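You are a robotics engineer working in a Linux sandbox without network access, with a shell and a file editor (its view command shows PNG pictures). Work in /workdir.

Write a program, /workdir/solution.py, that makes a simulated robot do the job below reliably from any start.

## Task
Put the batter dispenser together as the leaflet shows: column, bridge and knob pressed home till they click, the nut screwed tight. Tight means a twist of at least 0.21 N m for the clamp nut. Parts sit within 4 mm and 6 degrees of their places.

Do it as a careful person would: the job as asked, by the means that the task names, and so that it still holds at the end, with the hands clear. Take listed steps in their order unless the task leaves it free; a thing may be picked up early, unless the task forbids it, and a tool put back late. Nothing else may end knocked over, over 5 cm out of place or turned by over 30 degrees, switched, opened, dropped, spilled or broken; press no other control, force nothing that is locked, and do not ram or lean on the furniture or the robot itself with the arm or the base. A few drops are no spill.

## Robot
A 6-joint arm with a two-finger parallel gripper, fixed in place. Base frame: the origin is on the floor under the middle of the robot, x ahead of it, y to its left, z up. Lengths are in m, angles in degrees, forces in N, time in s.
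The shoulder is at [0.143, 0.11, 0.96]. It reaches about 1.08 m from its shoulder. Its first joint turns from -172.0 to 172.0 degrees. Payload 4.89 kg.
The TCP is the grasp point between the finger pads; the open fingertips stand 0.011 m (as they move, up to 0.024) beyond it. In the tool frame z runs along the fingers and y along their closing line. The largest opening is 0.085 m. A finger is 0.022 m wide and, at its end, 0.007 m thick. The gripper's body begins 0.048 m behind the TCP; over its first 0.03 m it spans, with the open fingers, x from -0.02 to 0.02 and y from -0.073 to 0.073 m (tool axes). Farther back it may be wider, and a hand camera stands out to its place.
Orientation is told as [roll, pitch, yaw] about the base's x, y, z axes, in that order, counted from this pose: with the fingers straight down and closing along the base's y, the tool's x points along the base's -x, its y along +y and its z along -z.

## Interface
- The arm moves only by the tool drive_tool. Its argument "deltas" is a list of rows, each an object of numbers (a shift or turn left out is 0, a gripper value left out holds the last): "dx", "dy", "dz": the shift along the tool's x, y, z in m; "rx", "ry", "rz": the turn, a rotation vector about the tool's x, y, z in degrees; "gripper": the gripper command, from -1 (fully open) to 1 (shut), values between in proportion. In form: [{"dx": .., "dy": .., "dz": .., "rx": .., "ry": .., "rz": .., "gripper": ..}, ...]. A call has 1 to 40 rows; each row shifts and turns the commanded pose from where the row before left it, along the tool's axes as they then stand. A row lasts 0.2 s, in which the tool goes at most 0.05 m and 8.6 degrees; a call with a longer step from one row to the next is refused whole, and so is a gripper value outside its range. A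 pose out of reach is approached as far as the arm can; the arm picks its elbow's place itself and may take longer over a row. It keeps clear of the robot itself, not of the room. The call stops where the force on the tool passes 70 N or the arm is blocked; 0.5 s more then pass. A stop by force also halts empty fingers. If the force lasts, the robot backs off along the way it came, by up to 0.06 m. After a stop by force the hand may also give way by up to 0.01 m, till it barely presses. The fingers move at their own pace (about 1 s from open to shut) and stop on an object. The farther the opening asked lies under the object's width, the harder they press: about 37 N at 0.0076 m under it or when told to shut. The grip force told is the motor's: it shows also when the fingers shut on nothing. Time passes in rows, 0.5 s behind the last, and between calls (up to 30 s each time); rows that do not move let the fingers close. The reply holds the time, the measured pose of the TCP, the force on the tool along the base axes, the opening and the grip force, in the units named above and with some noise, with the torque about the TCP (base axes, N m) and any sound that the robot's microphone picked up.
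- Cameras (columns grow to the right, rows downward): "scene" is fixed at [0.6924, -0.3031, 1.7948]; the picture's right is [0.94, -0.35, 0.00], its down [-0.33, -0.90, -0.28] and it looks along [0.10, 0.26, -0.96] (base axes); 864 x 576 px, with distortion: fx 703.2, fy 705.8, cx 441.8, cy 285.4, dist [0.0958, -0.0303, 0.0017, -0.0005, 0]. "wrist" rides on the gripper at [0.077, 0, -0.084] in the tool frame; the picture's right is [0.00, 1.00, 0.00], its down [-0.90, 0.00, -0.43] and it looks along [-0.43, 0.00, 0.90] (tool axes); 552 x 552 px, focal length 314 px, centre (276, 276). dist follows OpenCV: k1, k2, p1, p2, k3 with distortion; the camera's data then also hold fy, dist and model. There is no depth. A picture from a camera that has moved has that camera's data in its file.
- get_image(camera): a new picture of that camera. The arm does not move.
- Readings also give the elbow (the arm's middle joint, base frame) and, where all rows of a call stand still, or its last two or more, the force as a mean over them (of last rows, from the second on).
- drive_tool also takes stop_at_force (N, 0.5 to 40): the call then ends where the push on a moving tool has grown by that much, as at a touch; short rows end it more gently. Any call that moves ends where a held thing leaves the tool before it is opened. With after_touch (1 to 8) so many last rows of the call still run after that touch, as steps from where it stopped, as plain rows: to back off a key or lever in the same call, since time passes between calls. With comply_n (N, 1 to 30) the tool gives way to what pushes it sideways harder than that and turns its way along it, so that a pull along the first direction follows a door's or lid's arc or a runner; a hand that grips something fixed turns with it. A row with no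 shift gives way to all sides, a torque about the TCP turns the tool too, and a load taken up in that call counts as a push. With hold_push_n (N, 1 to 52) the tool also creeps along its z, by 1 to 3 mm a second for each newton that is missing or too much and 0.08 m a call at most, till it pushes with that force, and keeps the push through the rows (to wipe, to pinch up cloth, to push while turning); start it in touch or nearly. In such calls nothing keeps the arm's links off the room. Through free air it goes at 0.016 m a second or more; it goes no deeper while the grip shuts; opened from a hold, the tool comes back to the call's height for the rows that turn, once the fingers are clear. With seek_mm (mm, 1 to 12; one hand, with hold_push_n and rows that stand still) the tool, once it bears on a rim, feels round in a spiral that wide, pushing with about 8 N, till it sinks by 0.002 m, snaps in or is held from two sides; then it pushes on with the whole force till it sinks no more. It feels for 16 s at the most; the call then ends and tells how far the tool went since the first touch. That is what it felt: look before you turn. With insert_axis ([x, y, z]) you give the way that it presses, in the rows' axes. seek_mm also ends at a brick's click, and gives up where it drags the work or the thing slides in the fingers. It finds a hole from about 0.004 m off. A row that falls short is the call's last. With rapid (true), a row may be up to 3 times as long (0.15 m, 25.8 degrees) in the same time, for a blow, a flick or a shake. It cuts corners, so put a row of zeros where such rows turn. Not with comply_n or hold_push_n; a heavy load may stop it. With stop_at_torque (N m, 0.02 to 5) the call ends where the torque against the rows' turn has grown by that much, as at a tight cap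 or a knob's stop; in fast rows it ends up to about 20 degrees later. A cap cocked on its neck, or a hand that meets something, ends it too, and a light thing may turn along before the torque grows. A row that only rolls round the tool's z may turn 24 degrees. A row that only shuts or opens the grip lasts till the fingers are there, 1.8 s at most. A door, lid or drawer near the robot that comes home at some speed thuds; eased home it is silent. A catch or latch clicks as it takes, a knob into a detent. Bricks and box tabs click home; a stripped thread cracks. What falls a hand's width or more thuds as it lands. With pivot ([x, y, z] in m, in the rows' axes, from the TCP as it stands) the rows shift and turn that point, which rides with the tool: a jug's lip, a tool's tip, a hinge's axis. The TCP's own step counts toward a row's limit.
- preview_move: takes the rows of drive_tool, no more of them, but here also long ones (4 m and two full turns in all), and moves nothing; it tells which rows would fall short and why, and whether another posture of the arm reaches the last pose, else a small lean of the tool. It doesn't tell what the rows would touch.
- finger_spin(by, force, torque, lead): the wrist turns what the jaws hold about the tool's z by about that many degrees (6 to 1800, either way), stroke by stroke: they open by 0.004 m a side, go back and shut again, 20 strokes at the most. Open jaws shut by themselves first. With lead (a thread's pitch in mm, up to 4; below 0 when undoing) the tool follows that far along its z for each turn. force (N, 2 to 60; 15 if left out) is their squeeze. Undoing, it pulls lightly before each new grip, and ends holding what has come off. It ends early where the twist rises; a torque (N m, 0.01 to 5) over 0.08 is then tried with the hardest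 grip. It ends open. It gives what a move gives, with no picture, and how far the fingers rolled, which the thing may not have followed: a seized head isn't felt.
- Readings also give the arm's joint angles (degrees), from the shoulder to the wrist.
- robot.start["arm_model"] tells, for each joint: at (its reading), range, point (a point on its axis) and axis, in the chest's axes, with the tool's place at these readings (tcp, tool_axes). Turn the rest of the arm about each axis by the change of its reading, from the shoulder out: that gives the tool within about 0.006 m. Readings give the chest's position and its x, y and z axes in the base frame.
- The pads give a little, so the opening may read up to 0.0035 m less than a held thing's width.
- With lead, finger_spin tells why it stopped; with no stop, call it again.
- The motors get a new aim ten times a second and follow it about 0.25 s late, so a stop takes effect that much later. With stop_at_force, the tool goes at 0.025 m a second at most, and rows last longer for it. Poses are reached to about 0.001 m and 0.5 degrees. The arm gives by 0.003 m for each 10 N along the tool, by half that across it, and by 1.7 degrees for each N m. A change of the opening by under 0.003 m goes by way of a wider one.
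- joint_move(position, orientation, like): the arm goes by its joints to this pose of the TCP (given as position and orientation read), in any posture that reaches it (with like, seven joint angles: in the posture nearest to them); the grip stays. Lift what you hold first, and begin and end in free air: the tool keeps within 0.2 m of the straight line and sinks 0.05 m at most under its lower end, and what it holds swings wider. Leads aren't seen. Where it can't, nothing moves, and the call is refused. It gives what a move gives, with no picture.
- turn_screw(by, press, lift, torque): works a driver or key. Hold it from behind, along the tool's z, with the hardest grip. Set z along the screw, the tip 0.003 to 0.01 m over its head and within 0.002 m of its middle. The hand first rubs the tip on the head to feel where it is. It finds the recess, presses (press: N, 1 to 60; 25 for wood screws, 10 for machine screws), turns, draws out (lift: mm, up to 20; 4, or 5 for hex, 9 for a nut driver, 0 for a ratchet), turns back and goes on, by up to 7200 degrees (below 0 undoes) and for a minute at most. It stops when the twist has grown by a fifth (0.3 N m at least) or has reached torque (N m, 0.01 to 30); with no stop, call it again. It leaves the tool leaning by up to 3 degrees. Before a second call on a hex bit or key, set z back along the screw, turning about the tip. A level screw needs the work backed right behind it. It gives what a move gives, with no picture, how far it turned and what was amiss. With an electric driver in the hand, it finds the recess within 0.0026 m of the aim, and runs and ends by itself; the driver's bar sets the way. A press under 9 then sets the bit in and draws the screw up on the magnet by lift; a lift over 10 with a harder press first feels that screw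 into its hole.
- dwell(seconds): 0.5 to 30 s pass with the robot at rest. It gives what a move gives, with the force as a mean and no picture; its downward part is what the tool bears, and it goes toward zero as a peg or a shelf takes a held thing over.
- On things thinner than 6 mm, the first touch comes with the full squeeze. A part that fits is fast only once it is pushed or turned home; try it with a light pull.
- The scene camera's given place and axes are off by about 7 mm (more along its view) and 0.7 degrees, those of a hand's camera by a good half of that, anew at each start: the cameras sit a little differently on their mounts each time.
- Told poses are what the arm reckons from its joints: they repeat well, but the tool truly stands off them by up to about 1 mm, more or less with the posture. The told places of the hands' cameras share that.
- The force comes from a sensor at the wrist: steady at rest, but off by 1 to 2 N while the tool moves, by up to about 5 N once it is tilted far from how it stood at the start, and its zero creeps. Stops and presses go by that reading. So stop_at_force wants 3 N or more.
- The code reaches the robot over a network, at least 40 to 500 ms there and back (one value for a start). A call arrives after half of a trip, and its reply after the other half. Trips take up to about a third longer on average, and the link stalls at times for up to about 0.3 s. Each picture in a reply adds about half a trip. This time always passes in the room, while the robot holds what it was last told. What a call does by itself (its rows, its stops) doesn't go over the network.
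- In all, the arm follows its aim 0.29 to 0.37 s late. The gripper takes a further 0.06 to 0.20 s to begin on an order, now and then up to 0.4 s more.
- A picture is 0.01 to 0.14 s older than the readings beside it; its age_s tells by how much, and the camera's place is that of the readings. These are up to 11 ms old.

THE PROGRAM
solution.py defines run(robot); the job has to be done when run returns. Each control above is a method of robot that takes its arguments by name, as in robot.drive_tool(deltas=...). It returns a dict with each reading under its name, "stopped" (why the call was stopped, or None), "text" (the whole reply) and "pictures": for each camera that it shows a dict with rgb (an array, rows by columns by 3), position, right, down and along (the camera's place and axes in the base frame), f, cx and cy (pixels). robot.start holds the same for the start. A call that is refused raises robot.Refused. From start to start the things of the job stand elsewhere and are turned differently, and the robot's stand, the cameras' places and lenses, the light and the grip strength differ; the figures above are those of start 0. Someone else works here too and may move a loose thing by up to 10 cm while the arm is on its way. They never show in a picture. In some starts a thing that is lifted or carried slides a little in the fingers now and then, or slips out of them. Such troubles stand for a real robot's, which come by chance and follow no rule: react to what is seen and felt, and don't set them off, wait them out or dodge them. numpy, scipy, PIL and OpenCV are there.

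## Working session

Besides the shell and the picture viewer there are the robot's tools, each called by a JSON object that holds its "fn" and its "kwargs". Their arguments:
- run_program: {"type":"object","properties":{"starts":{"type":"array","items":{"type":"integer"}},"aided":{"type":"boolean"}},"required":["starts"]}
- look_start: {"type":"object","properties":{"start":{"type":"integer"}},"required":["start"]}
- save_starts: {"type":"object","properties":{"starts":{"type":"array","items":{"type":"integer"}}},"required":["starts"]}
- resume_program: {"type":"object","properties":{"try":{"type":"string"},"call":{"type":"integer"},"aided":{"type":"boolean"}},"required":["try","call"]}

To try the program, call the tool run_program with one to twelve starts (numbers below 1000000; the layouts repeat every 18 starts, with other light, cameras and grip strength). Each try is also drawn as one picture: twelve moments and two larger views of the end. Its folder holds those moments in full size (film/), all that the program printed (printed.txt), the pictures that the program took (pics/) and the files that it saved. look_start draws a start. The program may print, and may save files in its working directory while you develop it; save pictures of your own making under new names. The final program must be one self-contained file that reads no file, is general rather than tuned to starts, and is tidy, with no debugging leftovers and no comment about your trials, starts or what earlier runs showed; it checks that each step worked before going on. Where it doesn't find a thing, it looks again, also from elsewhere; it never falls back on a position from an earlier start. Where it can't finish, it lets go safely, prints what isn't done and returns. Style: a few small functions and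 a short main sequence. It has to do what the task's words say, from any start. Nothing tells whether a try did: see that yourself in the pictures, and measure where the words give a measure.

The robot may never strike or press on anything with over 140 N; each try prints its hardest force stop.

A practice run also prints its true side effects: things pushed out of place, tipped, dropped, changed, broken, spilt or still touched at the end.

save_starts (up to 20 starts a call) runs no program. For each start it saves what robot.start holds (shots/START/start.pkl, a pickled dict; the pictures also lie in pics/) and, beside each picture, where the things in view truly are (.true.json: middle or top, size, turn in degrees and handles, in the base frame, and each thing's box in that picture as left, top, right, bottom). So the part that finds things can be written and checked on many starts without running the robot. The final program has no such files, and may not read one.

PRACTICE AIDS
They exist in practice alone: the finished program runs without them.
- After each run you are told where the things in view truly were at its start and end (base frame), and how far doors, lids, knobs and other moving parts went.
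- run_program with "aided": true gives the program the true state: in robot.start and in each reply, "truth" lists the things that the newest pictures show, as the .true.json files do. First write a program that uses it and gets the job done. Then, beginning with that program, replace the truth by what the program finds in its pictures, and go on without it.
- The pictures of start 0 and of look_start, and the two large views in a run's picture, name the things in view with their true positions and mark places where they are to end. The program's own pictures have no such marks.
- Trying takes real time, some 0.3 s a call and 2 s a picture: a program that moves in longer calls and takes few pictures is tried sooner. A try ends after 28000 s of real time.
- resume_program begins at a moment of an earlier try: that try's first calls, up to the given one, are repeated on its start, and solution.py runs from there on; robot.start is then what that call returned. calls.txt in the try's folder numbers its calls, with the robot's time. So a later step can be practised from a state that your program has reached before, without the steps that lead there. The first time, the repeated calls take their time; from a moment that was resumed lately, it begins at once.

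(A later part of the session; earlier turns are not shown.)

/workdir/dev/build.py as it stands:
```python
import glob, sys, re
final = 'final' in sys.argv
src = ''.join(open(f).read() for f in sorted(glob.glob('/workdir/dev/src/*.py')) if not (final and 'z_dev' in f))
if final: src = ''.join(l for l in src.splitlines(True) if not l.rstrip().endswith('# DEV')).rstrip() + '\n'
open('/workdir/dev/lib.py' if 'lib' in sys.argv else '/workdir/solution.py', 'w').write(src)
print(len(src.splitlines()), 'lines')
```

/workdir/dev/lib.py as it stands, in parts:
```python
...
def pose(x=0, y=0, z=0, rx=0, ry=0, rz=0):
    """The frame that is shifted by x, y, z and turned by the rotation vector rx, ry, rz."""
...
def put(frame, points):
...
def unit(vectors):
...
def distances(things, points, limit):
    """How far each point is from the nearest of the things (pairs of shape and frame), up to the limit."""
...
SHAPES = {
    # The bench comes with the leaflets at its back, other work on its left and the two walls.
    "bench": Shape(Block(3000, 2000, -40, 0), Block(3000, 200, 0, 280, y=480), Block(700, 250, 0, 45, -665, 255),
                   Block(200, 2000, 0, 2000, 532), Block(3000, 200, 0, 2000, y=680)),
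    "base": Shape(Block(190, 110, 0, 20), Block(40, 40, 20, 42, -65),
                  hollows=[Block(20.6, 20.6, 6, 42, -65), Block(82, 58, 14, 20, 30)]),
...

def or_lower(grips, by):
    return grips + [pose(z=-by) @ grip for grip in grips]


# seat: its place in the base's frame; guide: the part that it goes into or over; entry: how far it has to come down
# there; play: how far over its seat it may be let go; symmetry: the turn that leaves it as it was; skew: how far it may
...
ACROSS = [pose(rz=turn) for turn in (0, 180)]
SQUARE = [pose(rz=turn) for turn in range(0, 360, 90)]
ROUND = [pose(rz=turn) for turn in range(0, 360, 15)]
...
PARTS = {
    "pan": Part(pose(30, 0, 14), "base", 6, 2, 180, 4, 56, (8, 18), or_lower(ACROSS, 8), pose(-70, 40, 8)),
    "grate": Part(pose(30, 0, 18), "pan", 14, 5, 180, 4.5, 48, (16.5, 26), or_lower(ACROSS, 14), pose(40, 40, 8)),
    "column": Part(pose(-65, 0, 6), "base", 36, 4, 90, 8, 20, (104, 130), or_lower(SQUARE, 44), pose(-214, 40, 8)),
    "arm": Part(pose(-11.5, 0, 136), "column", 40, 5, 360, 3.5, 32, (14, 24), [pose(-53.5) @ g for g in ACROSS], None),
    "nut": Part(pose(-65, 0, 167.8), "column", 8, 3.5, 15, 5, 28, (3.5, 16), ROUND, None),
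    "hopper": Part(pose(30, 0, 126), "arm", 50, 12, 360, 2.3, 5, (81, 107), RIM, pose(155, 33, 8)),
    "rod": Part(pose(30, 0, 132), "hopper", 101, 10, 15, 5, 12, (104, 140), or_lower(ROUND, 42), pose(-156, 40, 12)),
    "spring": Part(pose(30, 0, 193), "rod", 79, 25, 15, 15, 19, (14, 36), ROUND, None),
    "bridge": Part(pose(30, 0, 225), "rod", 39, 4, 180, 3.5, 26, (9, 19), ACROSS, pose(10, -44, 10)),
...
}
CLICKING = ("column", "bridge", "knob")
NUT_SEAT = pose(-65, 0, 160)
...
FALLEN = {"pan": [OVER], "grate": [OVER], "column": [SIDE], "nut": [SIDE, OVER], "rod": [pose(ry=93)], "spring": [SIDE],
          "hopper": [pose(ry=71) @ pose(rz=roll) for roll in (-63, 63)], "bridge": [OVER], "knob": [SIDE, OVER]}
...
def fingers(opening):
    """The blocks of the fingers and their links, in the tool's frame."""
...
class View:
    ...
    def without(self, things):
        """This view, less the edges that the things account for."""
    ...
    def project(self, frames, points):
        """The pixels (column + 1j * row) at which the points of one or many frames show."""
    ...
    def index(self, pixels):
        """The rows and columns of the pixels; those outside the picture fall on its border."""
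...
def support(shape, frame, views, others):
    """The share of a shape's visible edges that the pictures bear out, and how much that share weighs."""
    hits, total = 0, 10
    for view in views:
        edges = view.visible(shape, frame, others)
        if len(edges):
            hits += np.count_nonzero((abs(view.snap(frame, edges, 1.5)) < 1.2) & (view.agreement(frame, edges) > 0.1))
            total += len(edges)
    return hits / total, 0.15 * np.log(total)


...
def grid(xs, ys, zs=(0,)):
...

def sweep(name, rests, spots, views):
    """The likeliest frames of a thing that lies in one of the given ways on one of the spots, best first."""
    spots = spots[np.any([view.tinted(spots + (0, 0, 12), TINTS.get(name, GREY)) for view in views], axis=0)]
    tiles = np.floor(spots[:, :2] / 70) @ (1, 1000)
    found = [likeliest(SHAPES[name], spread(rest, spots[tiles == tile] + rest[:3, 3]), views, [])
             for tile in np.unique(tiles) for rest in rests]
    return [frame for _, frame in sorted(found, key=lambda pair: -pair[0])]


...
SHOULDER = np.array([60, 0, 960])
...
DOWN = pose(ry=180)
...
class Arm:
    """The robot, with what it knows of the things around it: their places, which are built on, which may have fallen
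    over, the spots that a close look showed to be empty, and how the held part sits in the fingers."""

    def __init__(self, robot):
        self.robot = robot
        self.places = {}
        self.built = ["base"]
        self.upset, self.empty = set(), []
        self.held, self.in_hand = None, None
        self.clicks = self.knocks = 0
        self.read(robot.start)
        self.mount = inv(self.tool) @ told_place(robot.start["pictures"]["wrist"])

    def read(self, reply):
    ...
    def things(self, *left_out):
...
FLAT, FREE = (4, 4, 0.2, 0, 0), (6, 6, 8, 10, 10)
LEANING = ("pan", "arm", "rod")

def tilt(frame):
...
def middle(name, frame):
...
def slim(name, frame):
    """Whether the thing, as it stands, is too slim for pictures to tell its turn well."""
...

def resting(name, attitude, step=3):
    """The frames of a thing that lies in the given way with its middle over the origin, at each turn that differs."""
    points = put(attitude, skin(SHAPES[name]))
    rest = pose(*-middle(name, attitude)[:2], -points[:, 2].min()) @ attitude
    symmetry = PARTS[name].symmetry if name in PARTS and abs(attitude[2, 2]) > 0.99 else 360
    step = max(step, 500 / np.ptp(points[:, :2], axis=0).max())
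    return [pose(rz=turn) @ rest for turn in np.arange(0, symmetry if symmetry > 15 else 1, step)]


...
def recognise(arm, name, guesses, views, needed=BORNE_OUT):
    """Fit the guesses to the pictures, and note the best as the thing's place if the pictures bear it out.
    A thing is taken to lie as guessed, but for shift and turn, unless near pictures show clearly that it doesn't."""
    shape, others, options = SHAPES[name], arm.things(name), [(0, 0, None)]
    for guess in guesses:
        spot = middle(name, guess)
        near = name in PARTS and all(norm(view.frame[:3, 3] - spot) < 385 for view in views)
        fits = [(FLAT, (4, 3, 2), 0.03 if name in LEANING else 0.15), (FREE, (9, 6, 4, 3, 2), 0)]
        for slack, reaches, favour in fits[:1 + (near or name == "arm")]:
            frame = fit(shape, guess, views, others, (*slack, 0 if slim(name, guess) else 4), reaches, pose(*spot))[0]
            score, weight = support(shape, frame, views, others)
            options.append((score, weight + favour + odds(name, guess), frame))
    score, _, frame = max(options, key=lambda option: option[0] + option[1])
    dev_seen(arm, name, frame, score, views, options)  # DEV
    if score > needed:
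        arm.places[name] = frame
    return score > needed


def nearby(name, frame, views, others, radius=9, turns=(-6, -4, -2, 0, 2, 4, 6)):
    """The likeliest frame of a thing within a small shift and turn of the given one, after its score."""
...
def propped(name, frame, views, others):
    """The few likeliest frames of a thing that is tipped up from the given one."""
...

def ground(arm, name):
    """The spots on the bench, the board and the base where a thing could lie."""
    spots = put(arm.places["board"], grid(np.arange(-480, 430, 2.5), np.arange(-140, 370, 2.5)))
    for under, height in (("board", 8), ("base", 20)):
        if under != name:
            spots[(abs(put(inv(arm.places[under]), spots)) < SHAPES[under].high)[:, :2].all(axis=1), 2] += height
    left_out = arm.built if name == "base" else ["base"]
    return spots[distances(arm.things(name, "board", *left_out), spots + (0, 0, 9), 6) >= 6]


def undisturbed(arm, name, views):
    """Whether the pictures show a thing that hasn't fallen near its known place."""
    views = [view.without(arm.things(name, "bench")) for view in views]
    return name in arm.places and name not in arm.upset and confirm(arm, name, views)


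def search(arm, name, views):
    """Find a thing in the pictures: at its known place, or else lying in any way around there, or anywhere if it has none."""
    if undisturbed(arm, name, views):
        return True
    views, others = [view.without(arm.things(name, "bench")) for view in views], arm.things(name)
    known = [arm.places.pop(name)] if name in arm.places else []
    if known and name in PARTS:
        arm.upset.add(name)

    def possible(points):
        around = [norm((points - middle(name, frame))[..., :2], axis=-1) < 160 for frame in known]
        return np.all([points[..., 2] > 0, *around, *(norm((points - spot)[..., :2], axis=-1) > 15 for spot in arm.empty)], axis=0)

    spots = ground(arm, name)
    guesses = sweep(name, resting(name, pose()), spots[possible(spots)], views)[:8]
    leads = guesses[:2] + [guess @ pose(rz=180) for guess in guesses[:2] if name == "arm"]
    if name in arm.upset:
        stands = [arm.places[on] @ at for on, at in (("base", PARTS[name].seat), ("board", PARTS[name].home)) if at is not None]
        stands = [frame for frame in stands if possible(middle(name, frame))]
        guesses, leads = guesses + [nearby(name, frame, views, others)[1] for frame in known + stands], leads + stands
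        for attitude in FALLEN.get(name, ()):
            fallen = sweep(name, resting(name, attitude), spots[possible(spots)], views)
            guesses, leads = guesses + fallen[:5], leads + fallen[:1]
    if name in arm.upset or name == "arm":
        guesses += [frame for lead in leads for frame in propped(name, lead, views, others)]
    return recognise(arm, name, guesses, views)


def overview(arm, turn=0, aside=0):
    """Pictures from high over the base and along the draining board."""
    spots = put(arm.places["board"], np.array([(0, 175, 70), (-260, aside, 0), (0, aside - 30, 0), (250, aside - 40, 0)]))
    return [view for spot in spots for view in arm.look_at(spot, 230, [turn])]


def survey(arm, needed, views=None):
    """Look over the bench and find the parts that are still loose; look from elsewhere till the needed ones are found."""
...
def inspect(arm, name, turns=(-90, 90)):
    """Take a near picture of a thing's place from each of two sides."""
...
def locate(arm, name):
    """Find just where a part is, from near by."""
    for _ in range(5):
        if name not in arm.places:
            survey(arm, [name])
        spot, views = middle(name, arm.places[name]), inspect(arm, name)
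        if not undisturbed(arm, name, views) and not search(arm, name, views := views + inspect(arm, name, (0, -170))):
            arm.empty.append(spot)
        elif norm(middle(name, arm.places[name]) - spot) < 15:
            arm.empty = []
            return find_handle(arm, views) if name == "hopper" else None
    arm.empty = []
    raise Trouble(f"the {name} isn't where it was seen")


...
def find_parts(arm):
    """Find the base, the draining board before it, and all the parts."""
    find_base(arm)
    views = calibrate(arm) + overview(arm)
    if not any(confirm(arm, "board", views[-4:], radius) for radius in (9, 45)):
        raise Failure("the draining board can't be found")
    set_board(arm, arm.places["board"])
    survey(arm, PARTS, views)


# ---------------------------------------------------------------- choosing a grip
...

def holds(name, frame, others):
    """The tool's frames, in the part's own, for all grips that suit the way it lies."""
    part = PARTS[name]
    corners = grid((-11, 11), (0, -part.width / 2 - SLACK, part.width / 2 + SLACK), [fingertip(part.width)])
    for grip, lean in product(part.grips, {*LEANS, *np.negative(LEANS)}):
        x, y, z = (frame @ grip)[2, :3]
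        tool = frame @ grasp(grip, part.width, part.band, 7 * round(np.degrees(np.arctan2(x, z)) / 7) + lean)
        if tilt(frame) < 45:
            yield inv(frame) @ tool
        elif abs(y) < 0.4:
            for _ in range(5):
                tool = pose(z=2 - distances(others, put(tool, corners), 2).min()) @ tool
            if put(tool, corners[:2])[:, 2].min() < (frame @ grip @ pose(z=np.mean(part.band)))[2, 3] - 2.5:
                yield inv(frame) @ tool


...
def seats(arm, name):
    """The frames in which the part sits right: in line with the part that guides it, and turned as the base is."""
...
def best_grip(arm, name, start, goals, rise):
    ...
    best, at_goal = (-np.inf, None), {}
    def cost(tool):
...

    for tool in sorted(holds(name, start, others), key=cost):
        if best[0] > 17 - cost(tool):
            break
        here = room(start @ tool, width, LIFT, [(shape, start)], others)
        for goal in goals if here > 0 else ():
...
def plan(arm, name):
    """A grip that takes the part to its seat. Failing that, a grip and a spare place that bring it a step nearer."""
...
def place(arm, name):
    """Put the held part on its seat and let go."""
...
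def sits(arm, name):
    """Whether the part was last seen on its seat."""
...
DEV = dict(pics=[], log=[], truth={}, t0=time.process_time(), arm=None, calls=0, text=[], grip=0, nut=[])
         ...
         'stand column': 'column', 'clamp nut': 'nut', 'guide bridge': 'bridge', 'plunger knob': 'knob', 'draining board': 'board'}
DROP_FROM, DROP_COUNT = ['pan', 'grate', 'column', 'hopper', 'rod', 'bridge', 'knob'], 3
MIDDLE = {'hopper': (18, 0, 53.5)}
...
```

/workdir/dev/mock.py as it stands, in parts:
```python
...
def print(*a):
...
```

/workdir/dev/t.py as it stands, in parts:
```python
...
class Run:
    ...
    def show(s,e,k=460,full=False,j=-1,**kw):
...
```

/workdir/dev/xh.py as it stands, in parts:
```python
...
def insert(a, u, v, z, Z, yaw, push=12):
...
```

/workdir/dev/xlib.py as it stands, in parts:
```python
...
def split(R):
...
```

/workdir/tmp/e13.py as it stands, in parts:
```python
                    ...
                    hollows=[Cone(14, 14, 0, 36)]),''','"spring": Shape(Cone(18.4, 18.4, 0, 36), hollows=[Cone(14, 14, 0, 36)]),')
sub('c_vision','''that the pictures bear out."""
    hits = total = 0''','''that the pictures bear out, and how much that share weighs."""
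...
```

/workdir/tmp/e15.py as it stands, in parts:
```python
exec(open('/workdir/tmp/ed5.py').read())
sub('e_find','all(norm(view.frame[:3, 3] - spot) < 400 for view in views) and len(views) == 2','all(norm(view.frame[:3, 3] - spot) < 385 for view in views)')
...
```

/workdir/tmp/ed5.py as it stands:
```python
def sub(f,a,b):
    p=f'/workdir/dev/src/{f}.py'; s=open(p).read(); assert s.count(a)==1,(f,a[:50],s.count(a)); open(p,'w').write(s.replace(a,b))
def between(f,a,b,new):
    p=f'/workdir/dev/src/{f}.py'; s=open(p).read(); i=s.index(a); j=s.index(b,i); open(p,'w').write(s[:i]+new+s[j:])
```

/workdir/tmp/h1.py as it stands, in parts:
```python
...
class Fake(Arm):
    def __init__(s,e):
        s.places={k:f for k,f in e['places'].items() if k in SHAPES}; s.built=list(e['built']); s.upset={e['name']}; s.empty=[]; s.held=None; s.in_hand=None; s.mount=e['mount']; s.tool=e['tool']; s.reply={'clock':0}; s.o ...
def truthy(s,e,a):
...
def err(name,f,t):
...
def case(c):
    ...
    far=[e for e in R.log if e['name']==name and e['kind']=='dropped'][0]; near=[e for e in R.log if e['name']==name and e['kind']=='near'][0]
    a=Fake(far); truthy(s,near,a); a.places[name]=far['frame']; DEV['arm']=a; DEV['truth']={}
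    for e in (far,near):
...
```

View /workdir/tmp/a.png

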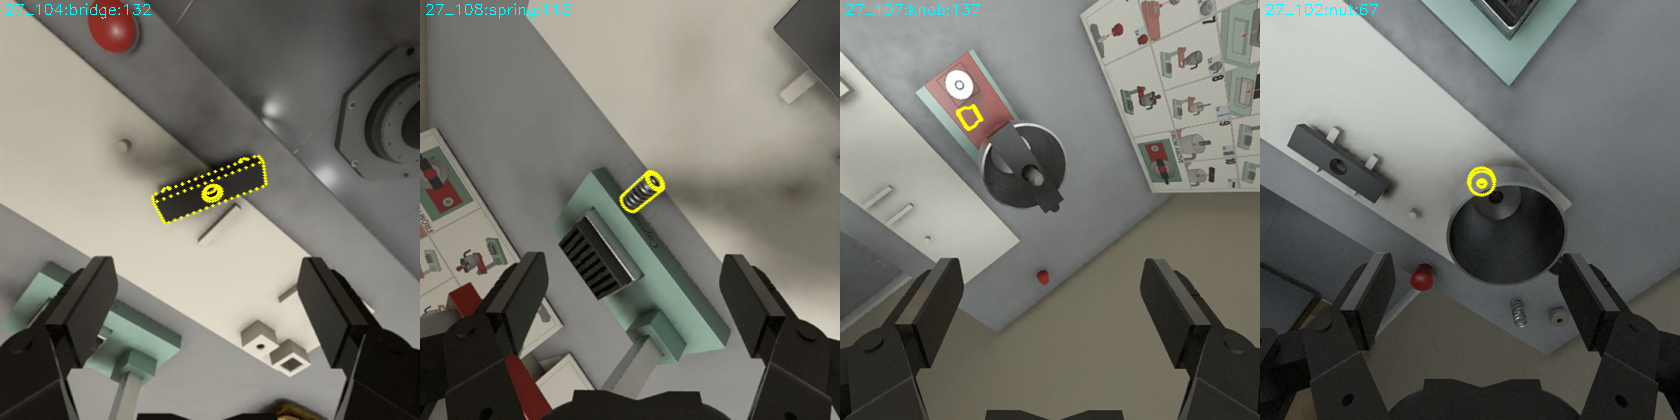

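```bash
cd /workdir; cat > tmp/e16.py <<'E'
exec(open('/workdir/tmp/ed5.py').read())
sub('c_vision','0.15 * np.log(total)','0.25 * np.log(min(total, 80))')
sub('c_vision','and how much that share weighs.','and a weight that is low if few of them show.')
sub('c_vision','''def sweep(name''','''def stirred(spots, views, earlier):
    """Which of the spots look, in one of the pictures, as they did in none of the earlier ones."""
    points = (spots[:, None] + grid(range(-6, 7, 4), range(-6, 7, 4), [6])).reshape(-1, 3)
    ranges = [[bound(old.image, np.ones((5, 5)))[old.index(old.project(pose(), points))] for bound in (cv2.erode, cv2.dilate)]
              for old in earlier]
    found = np.zeros(len(spots), bool)
    for view in views:
        at = view.index(view.project(pose(), points))
        changes = [view.clear[at] & (np.maximum(low - view.image[at], view.image[at] - high).max(axis=1) > 8) for low, high in ranges]
        found |= np.all([change.reshape(len(spots), -1).any(axis=1) for change in changes], axis=0)
    return found


def sweep(name''')
sub('e_find','''def resting(''','''def close_up(name, frame, views):
    return name in PARTS and all(norm(view.frame[:3, 3] - middle(name, frame)) < 385 for view in views)


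def resting(''')
sub('e_find','''        spot = middle(name, guess)
        near = name in PARTS and all(norm(view.frame[:3, 3] - spot) < 385 for view in views)
''','')
sub('e_find','fits[:1 + (near or name == "arm")]','fits[:1 + (name == "arm" or close_up(name, guess, views))]')
sub('e_find','reaches, pose(*spot))[0]','reaches, pose(*middle(name, guess)))[0]')
between('e_find','def ground(','def undisturbed','''def ground(arm, name):
    """The spots on the bench, the board and the base where a thing could lie."""
    spots = put(arm.places["board"], grid(np.arange(-480, 430, 2.5), np.arange(-140, 370, 2.5)))
    for under, height in (("board", 8), ("base", 20)):
        if under != name:
            spots[(abs(put(inv(arm.places[under]), spots)) < SHAPES[under].high)[:, :2].all(axis=1), 2] += height
    left_out = arm.built if name == "base" else ["base"]
    return spots[distances(arm.things(name, "board", *left_out), spots + (0, 0, 9), 6) >= 6]


def possible(arm, name, spots, last, views):
    """Which of the spots a thing may have come to from its last place. A slim one may roll far, but then shows as a change."""
    def away(spot):
        return norm((spots - spot)[:, :2], axis=1)

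    found = np.full(len(spots), True) if last is None else away(middle(name, last)) < (30 if slim(name, pose()) else 160)
    if last is not None and slim(name, pose()):
        found |= stirred(spots, views, arm.first_views)
    return np.all([found] + [away(spot) > 15 for spot in arm.empty], axis=0)


''')
between('e_find','def search(','def overview','''def search(arm, name, views):
    """Find a thing in the pictures: at its known place, or else lying in any way wherever it may have come to."""
    if undisturbed(arm, name, views):
        return True
    views, others = [view.without(arm.things(name, "bench")) for view in views], arm.things(name)
    last, spots = arm.places.pop(name, None), ground(arm, name)
    if last is not None and name in PARTS:
        arm.upset.add(name)
    spots = spots[possible(arm, name, spots, last, views)]
    guesses = sweep(name, resting(name, pose()), spots, views)[:8]
    leads = guesses[:2] + [guess @ pose(rz=180) for guess in guesses[:2] if name == "arm"]
    if name in arm.upset:
        stands = np.array([arm.places[on] @ at for on, at in (("base", PARTS[name].seat), ("board", PARTS[name].home)) if at is not None])
        stands = list(stands[possible(arm, name, stands[:, :3, 3], last, views)])
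        guesses += [nearby(name, frame, views, others)[1] for frame in [last, *stands] if frame is not None]
        leads += stands
        for attitude in FALLEN.get(name, ()):
            fallen = sweep(name, resting(name, attitude), spots, views)
            guesses, leads = guesses + fallen[:5], leads + fallen[:1]
    for lead in leads if name in arm.upset or name == "arm" else ():
        if name not in SMALL or close_up(name, lead, views):
            guesses += propped(name, lead, views, others)
    return recognise(arm, name, guesses, views)


''')
sub('e_find','LEANING = ("pan", "arm", "rod")','LEANING, SMALL = ("pan", "arm", "rod"), ("nut", "spring", "knob")')
sub('e_find','''        if not undisturbed(arm, name, views) and not search(arm, name, views := views + inspect(arm, name, (0, -170))):
            arm.empty''','''        if not (found := undisturbed(arm, name, views)):
            with suppress(Trouble):
                views += inspect(arm, name, (0, -170))
        if not (found or search(arm, name, views)):
            arm.empty''')
sub('e_find','''    survey(arm, PARTS, views)
''','''    survey(arm, PARTS, views)
    arm.first_views = views[-4:]
''')
sub('d_arm','''        self.upset, self.empty = set(), []
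''','''        self.upset, self.empty, self.first_views = set(), [], []
''')
sub('d_arm','''over, the spots that a close look showed to be empty, and how the held part sits in the fingers."""''','''over, the spots that a close look showed to be empty, how the bench looked at first, and how the held part sits."""''')
sub('b_parts','(14, 36), ROUND,','(14, 36), ROUND,')
# second-choice grips
sub('f_plan','''def holds(name, frame, others):
    """The tool's frames, in the part's own, for all grips that suit the way it lies."""
    part = PARTS[name]''','''def holds(name, frame, grips, others):
    """The tool's frames, in the part's own, for those of the grips that suit the way it lies."""
    part = PARTS[name]''')
sub('f_plan','in product(part.grips, {','in product(grips, {')
sub('f_plan','''    for tool in sorted(holds(name, start, others), key=cost):
        if best[0] > 17 - cost(tool):
            break
''','''    usual = sorted(holds(name, start, PARTS[name].grips, others), key=cost)
    for count, tool in enumerate(usual + sorted(holds(name, start, MAKESHIFT.get(name, ()), others), key=cost)):
        if best[0] > 17 - cost(tool) or count == len(usual) and best[1] is not None:
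            break
''')
sub('b_parts','or_lower(ACROSS, 8)','ACROSS')
sub('b_parts','or_lower(ACROSS, 14)','ACROSS')
sub('b_parts','or_lower(SQUARE, 44)','SQUARE + shifted(SQUARE, [0], [-44])')
sub('b_parts','or_lower(ROUND, 42)','ROUND + shifted(ROUND, [0], [-42])')
between('b_parts','def or_lower','# seat: its place','''def shifted(grips, xs, zs):
    return [pose(x, 0, z) @ grip for x, z, grip in product(xs, zs, grips) if x or z]


''')
sub('b_parts','''CLICKING = (''','''# Grips for where a fall has left no room for the usual ones.
MAKESHIFT = {"pan": shifted(ACROSS, (-22, 0, 22), (0, -8)), "grate": shifted(ACROSS, (-18, 0, 18), (0, -14)),
             "spring": shifted(ROUND, [0], (-7, -14)), "bridge": shifted(ACROSS, (-36, -24, -12, 12, 24, 36), [0])}
CLICKING = (''')
sub('z_dev',"'bridge', 'knob'], 3","'bridge', 'knob'], 0")
E
python tmp/e16.py; python dev/build.py lib
sed -i "s/s.empty=\[\];/s.empty=[]; s.first_views=[];/" tmp/h1.py
sed -i "s/a=Fake(far); truthy(s,near,a); /a=Fake(far); truthy(s,near,a); a.first_views=[R.view(i) for i in [e for e in R.log if e['kind']=='survey'][0]['pics'][-4:]]; /" tmp/h1.py
cat > tmp/p4.py <<'E'
import sys; sys.path.insert(0,'/workdir/tmp')
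from h1 import *
def case(x):
    r,name,p=x.split(':'); R=Run(r); e=[e for e in R.log if e['kind']=='seen' and e['name']==name and e['pics'][-1]==int(p)][-1]
    a=Fake(e); a.places[name]=e['frame']; DEV['arm']=a; out=[x]; t0=time.time()
    for _ in range(4):
        out.append(f't{tilt(a.places[name]):.0f}')
        try: tool,spare=plan(a,name)
        except Trouble: out.append('NO GRIP'); break
        out.append(f'lean{tilt(a.places[name]@tool@DOWN):.0f} at {tool[:3,3].round()}')
        if spare is None: out.append(f'-> seat lean{tilt(seats(a,name)[0]@tool@DOWN):.0f}'); break
        a.places[name]=spare
    return ' '.join(out)+f' {time.time()-t0:.0f}s'
if __name__=='__main__':
    from multiprocessing import Pool
    with Pool(2) as p:
        for o in p.imap(case,sys.argv[1:]): print(o,flush=True)
E
timeout 250 python tmp/p4.py 27_104:bridge:132 27_108:spring:113; timeout 300 python tmp/h1.py spring knob
```

```text
1433 lines
27_104:bridge:132 t19 lean24 at [22.00  0.00 35.00] -> seat lean7 1s
27_108:spring:113 t90 lean34 at [-19.00  -0.00  30.00] t0 lean0 at [ 0.00  0.00 39.00] -> seat lean0 10s
102:spring ok 0.61 d1 t90/90 13s | ok 0.48 d1 t90/90 8s |
104:spring ok 0.56 d1 t90/90 14s | ok 0.52 d1 t90/90 11s |
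105:spring ok 0.43 d11 t0/89 12s | ok 0.68 d105 t87/89 18s |
106:spring ok 0.44 d306 t90/70 17s | (reset) ok 0.57 d8 t27/70 18s |
108:spring ok 0.65 d2 t90/90 11s | ok 0.57 d2 t90/90 11s |
110:spring ok 0.51 d107 t90/45 12s | (reset) ok 0.50 d519 t0/45 6s |
111:spring ok 0.54 d457 t86/90 18s | (reset) ok 0.60 d53 t53/90 12s |
113:spring ok 0.67 d1 t90/89 9s | ok 0.53 d1 t90/89 4s |
103:spring ok 0.68 d1 t0/0 7s | ok 0.67 d1 t0/0 19s |
101:knob ok 0.88 d0 t180/180 4s | ok 0.93 d1 t180/180 28s |
104:knob ok 0.68 d1 t90/90 5s | ok 0.81 d1 t90/90 26s |
107:knob ok 0.63 d1 t90/90 6s | ok 0.79 d0 t90/90 23s |
110:knob ok 0.47 d2 t0/76 5s | ok 0.78 d1 t75/76 26s |
106:knob ok 0.89 d1 t0/0 6s | ok 0.88 d1 t0/0 25s |
```

```bash
cd /workdir; cat > tmp/h4.py <<'E'
# replay the survey after a real slip-out: h4.py RUN:name
import sys; sys.path.insert(0,'/workdir/tmp')
from h1 import *
def case(x):
    r,name=x.split(':'); R=Run(r); S=[e for e in R.log if e['kind']=='survey']; k=list(PARTS).index(name)
    e=[e for e in S[1:] if len(e['built'])==k+1][0]; e=dict(e,name=name); a=Fake(e); a.first_views=[R.view(i) for i in S[0]['pics'][-4:]]; DEV['arm']=a; DEV['truth']={}; t0=time.time()
    V=[R.view(i) for i in e['pics']]; sp=ground(a,name); n=possible(a,name,sp,a.places[name],V).mean()
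    ok=search(a,name,V); L=DEV['log'][-1]; t=e['truth'][name]
    return f"{x} share {n:.2f} {ok} {L['score']:.2f} {err(name,L['frame'],t)} true uv {put(inv(a.places['board']),np.array(t['centre'])*1000).round()} {time.time()-t0:.0f}s"
if __name__=='__main__':
    from multiprocessing import Pool
    with Pool(2) as p:
        for o in p.imap(case,sys.argv[1:]): print(o,flush=True)
E
timeout 300 python tmp/h4.py 27_107:knob 27_108:spring 27_109:knob 27_110:nut 27_101:knob 24_26:column 24_22:column 27_102:rod
cat > tmp/r3.py <<'E'
# first survey replay for the small loose parts
import sys; sys.path.insert(0,'/workdir/tmp')
from h1 import *
def case(d):
    R=Run(d); out=[]; V=None
    for name in ('knob','nut','spring'):
        e=[e for e in R.log if e['kind']=='seen' and e['name']==name][0]; V=V or [R.view(i) for i in e['pics']]
        a=Fake(e); a.upset=set(); DEV['arm']=a; DEV['truth']={}
        ok=search(a,name,V); L=DEV['log'][-1]; t=e['truth'].get(name)
        if t is None: out.append(name+'?'); continue
        d1=norm(middle(name,L['frame'])-np.array(t['centre'])*1000)
        if d1>5 or not ok or L['score']<.5: out.append(f"{name} {e['score']:.2f} {err(name,e['frame'],t)} > {L['score']:.2f} d{d1:.0f}")
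    return d+' '+'; '.join(out)
if __name__=='__main__':
    from multiprocessing import Pool
    ds=[f"{int(os.path.basename(d)[:3])}_{d.split('start')[1]}" for r in sys.argv[1:] for d in sorted(glob.glob(f'/workdir/runs/{int(r):03d}_*'))]
    with Pool(2) as p: print(' | '.join(p.map(case,ds)))
E
timeout 270 python tmp/r3.py 27 24 21
```

```text
27_107:knob share 0.56 True 0.71 d2 t90/90 true uv [364.00  59.00  15.00] 8s
27_108:spring share 0.45 True 0.61 d1 t90/90 true uv [51.00 99.00 10.00] 14s
27_109:knob share 0.46 True 0.81 d1 t0/0 true uv [ 57.00 -47.00  23.00] 7s
27_110:nut share 0.29 True 0.62 d766 t90/0 true uv [ 323.00  -56.00 -732.00] 15s
27_101:knob share 0.73 True 0.94 d1 t0/0 true uv [384.00 -60.00  15.00] 7s
24_26:column share 0.44 True 0.78 d4 t20/19 true uv [-236.00   54.00   99.00] 67s
24_22:column share 0.35 True 0.65 d0 t0/0 true uv [-213.00   40.00   93.00] 57s
27_102:rod share 0.59 True 0.83 d3 t0/0 true uv [-155.00   40.00   81.00] 89s
27_101  | 27_102  | 27_103  | 27_104  | 27_105  | 27_106  | 27_107  | 27_108  | 27_109  | 27_110  | 27_111 spring 0.45 d2 t0/0 > 0.45 d2 | 27_113  | 24_19  | 24_21 spring 0.43 d2 t0/0 > 0.43 d2 | 24_22  | 24_25  | 24_26  | 24_27  | 24_28  | 24_31  | 24_34  | 24_35  | 24_36  | 24_47  | 21_0  | 21_10  | 21_11  | 21_12 nut 0.44 d2 t0/0 > 0.43 d2; spring 0.44 d2 t0/0 > 0.45 d2 | 21_13  | 21_14 spring 0.48 d3 t0/0 > 0.49 d3 | 21_15  | 21_2  | 21_4  | 21_5  | 21_6  | 21_9 
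```

```bash
cd /workdir; cat > tmp/h5.py <<'E'
import sys; sys.path.insert(0,'/workdir/tmp')
from h1 import *
R=Run('27_107'); name='knob'; S=[e for e in R.log if e['kind']=='survey']; e=dict([e for e in S[1:] if len(e['built'])==10][0],name=name); a=Fake(e); a.first_views=[R.view(i) for i in S[0]['pics'][-4:]]; DEV['arm']=a; DEV['truth']={}
search(a,name,[R.view(i) for i in e['pics']]); f=a.places[name]; print(f[:3,3],'axis',f[:3,2],'radial',unit(f[:2,3]-SHOULDER[:2]))
a.look=lambda tool:round(tilt(tool@DOWN)); a.grip=lambda o:None
for turns in ((-90,90),(0,-170)):
    try: print(inspect(a,name,turns))
    except Trouble as t: print(t)
for extra in ([],[pose(z=15,rx=90)@pose(z=-17)@g for g in ACROSS]):
    MAKESHIFT['knob']=extra; a.places[name]=f; t0=time.time()
    try: tool,spare=plan(a,name); print('lean',tilt(f@tool@DOWN),spare is not None and tilt(spare),time.time()-t0)
    except Trouble as t: print(t,time.time()-t0)
E
timeout 500 python tmp/h5.py
```

```text
[1116.47 -138.28  755.40] axis [-0.45  0.89  0.00] radial [ 0.99 -0.13]
[30, 30]
[30, 30]
there is no way to grip the knob where it was seen 47.1374192237854
there is no way to grip the knob where it was seen 50.58170819282532
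```

```bash
cd /workdir && ls && wc -l dev/src/* && cat dev/build.py
```

```text
dev
pics
runs
shots
solution.py
start0
tmp
  136 dev/src/a_geometry.py
   99 dev/src/b_parts.py
  231 dev/src/c_vision.py
  156 dev/src/d_arm.py
  265 dev/src/e_find.py
  123 dev/src/f_plan.py
  316 dev/src/g_job.py
  107 dev/src/z_dev.py
 1433 total
import glob, sys, re
final = 'final' in sys.argv
src = ''.join(open(f).read() for f in sorted(glob.glob('/workdir/dev/src/*.py')) if not (final and 'z_dev' in f))
if final: src = ''.join(l for l in src.splitlines(True) if not l.rstrip().endswith('# DEV')).rstrip() + '\n'
open('/workdir/dev/lib.py' if 'lib' in sys.argv else '/workdir/solution.py', 'w').write(src)
print(len(src.splitlines()), 'lines')
```

```bash
cd /workdir && python dev/build.py lib && (timeout 560 python dev/mock.py 5 2>&1 | tail -25)
```

```text
1433 lines
[598 #271 p55] SCREWED 19 grip 40 torques [(30, 180)]
The nut took 0.30 N m.
END pan 0.1/-0/0 grate 0.5/-0/0 column 0.1/0/0 arm 0.3/-0/0 nut 0.1/0/0 hopper 0.1/-0/0 rod 0.3/0/0 spring 0.4/0/0 bridge 0.5/-0/0 knob 0.4/0/0
clicks 3 cpu 394 clock 972.6000000000553
```

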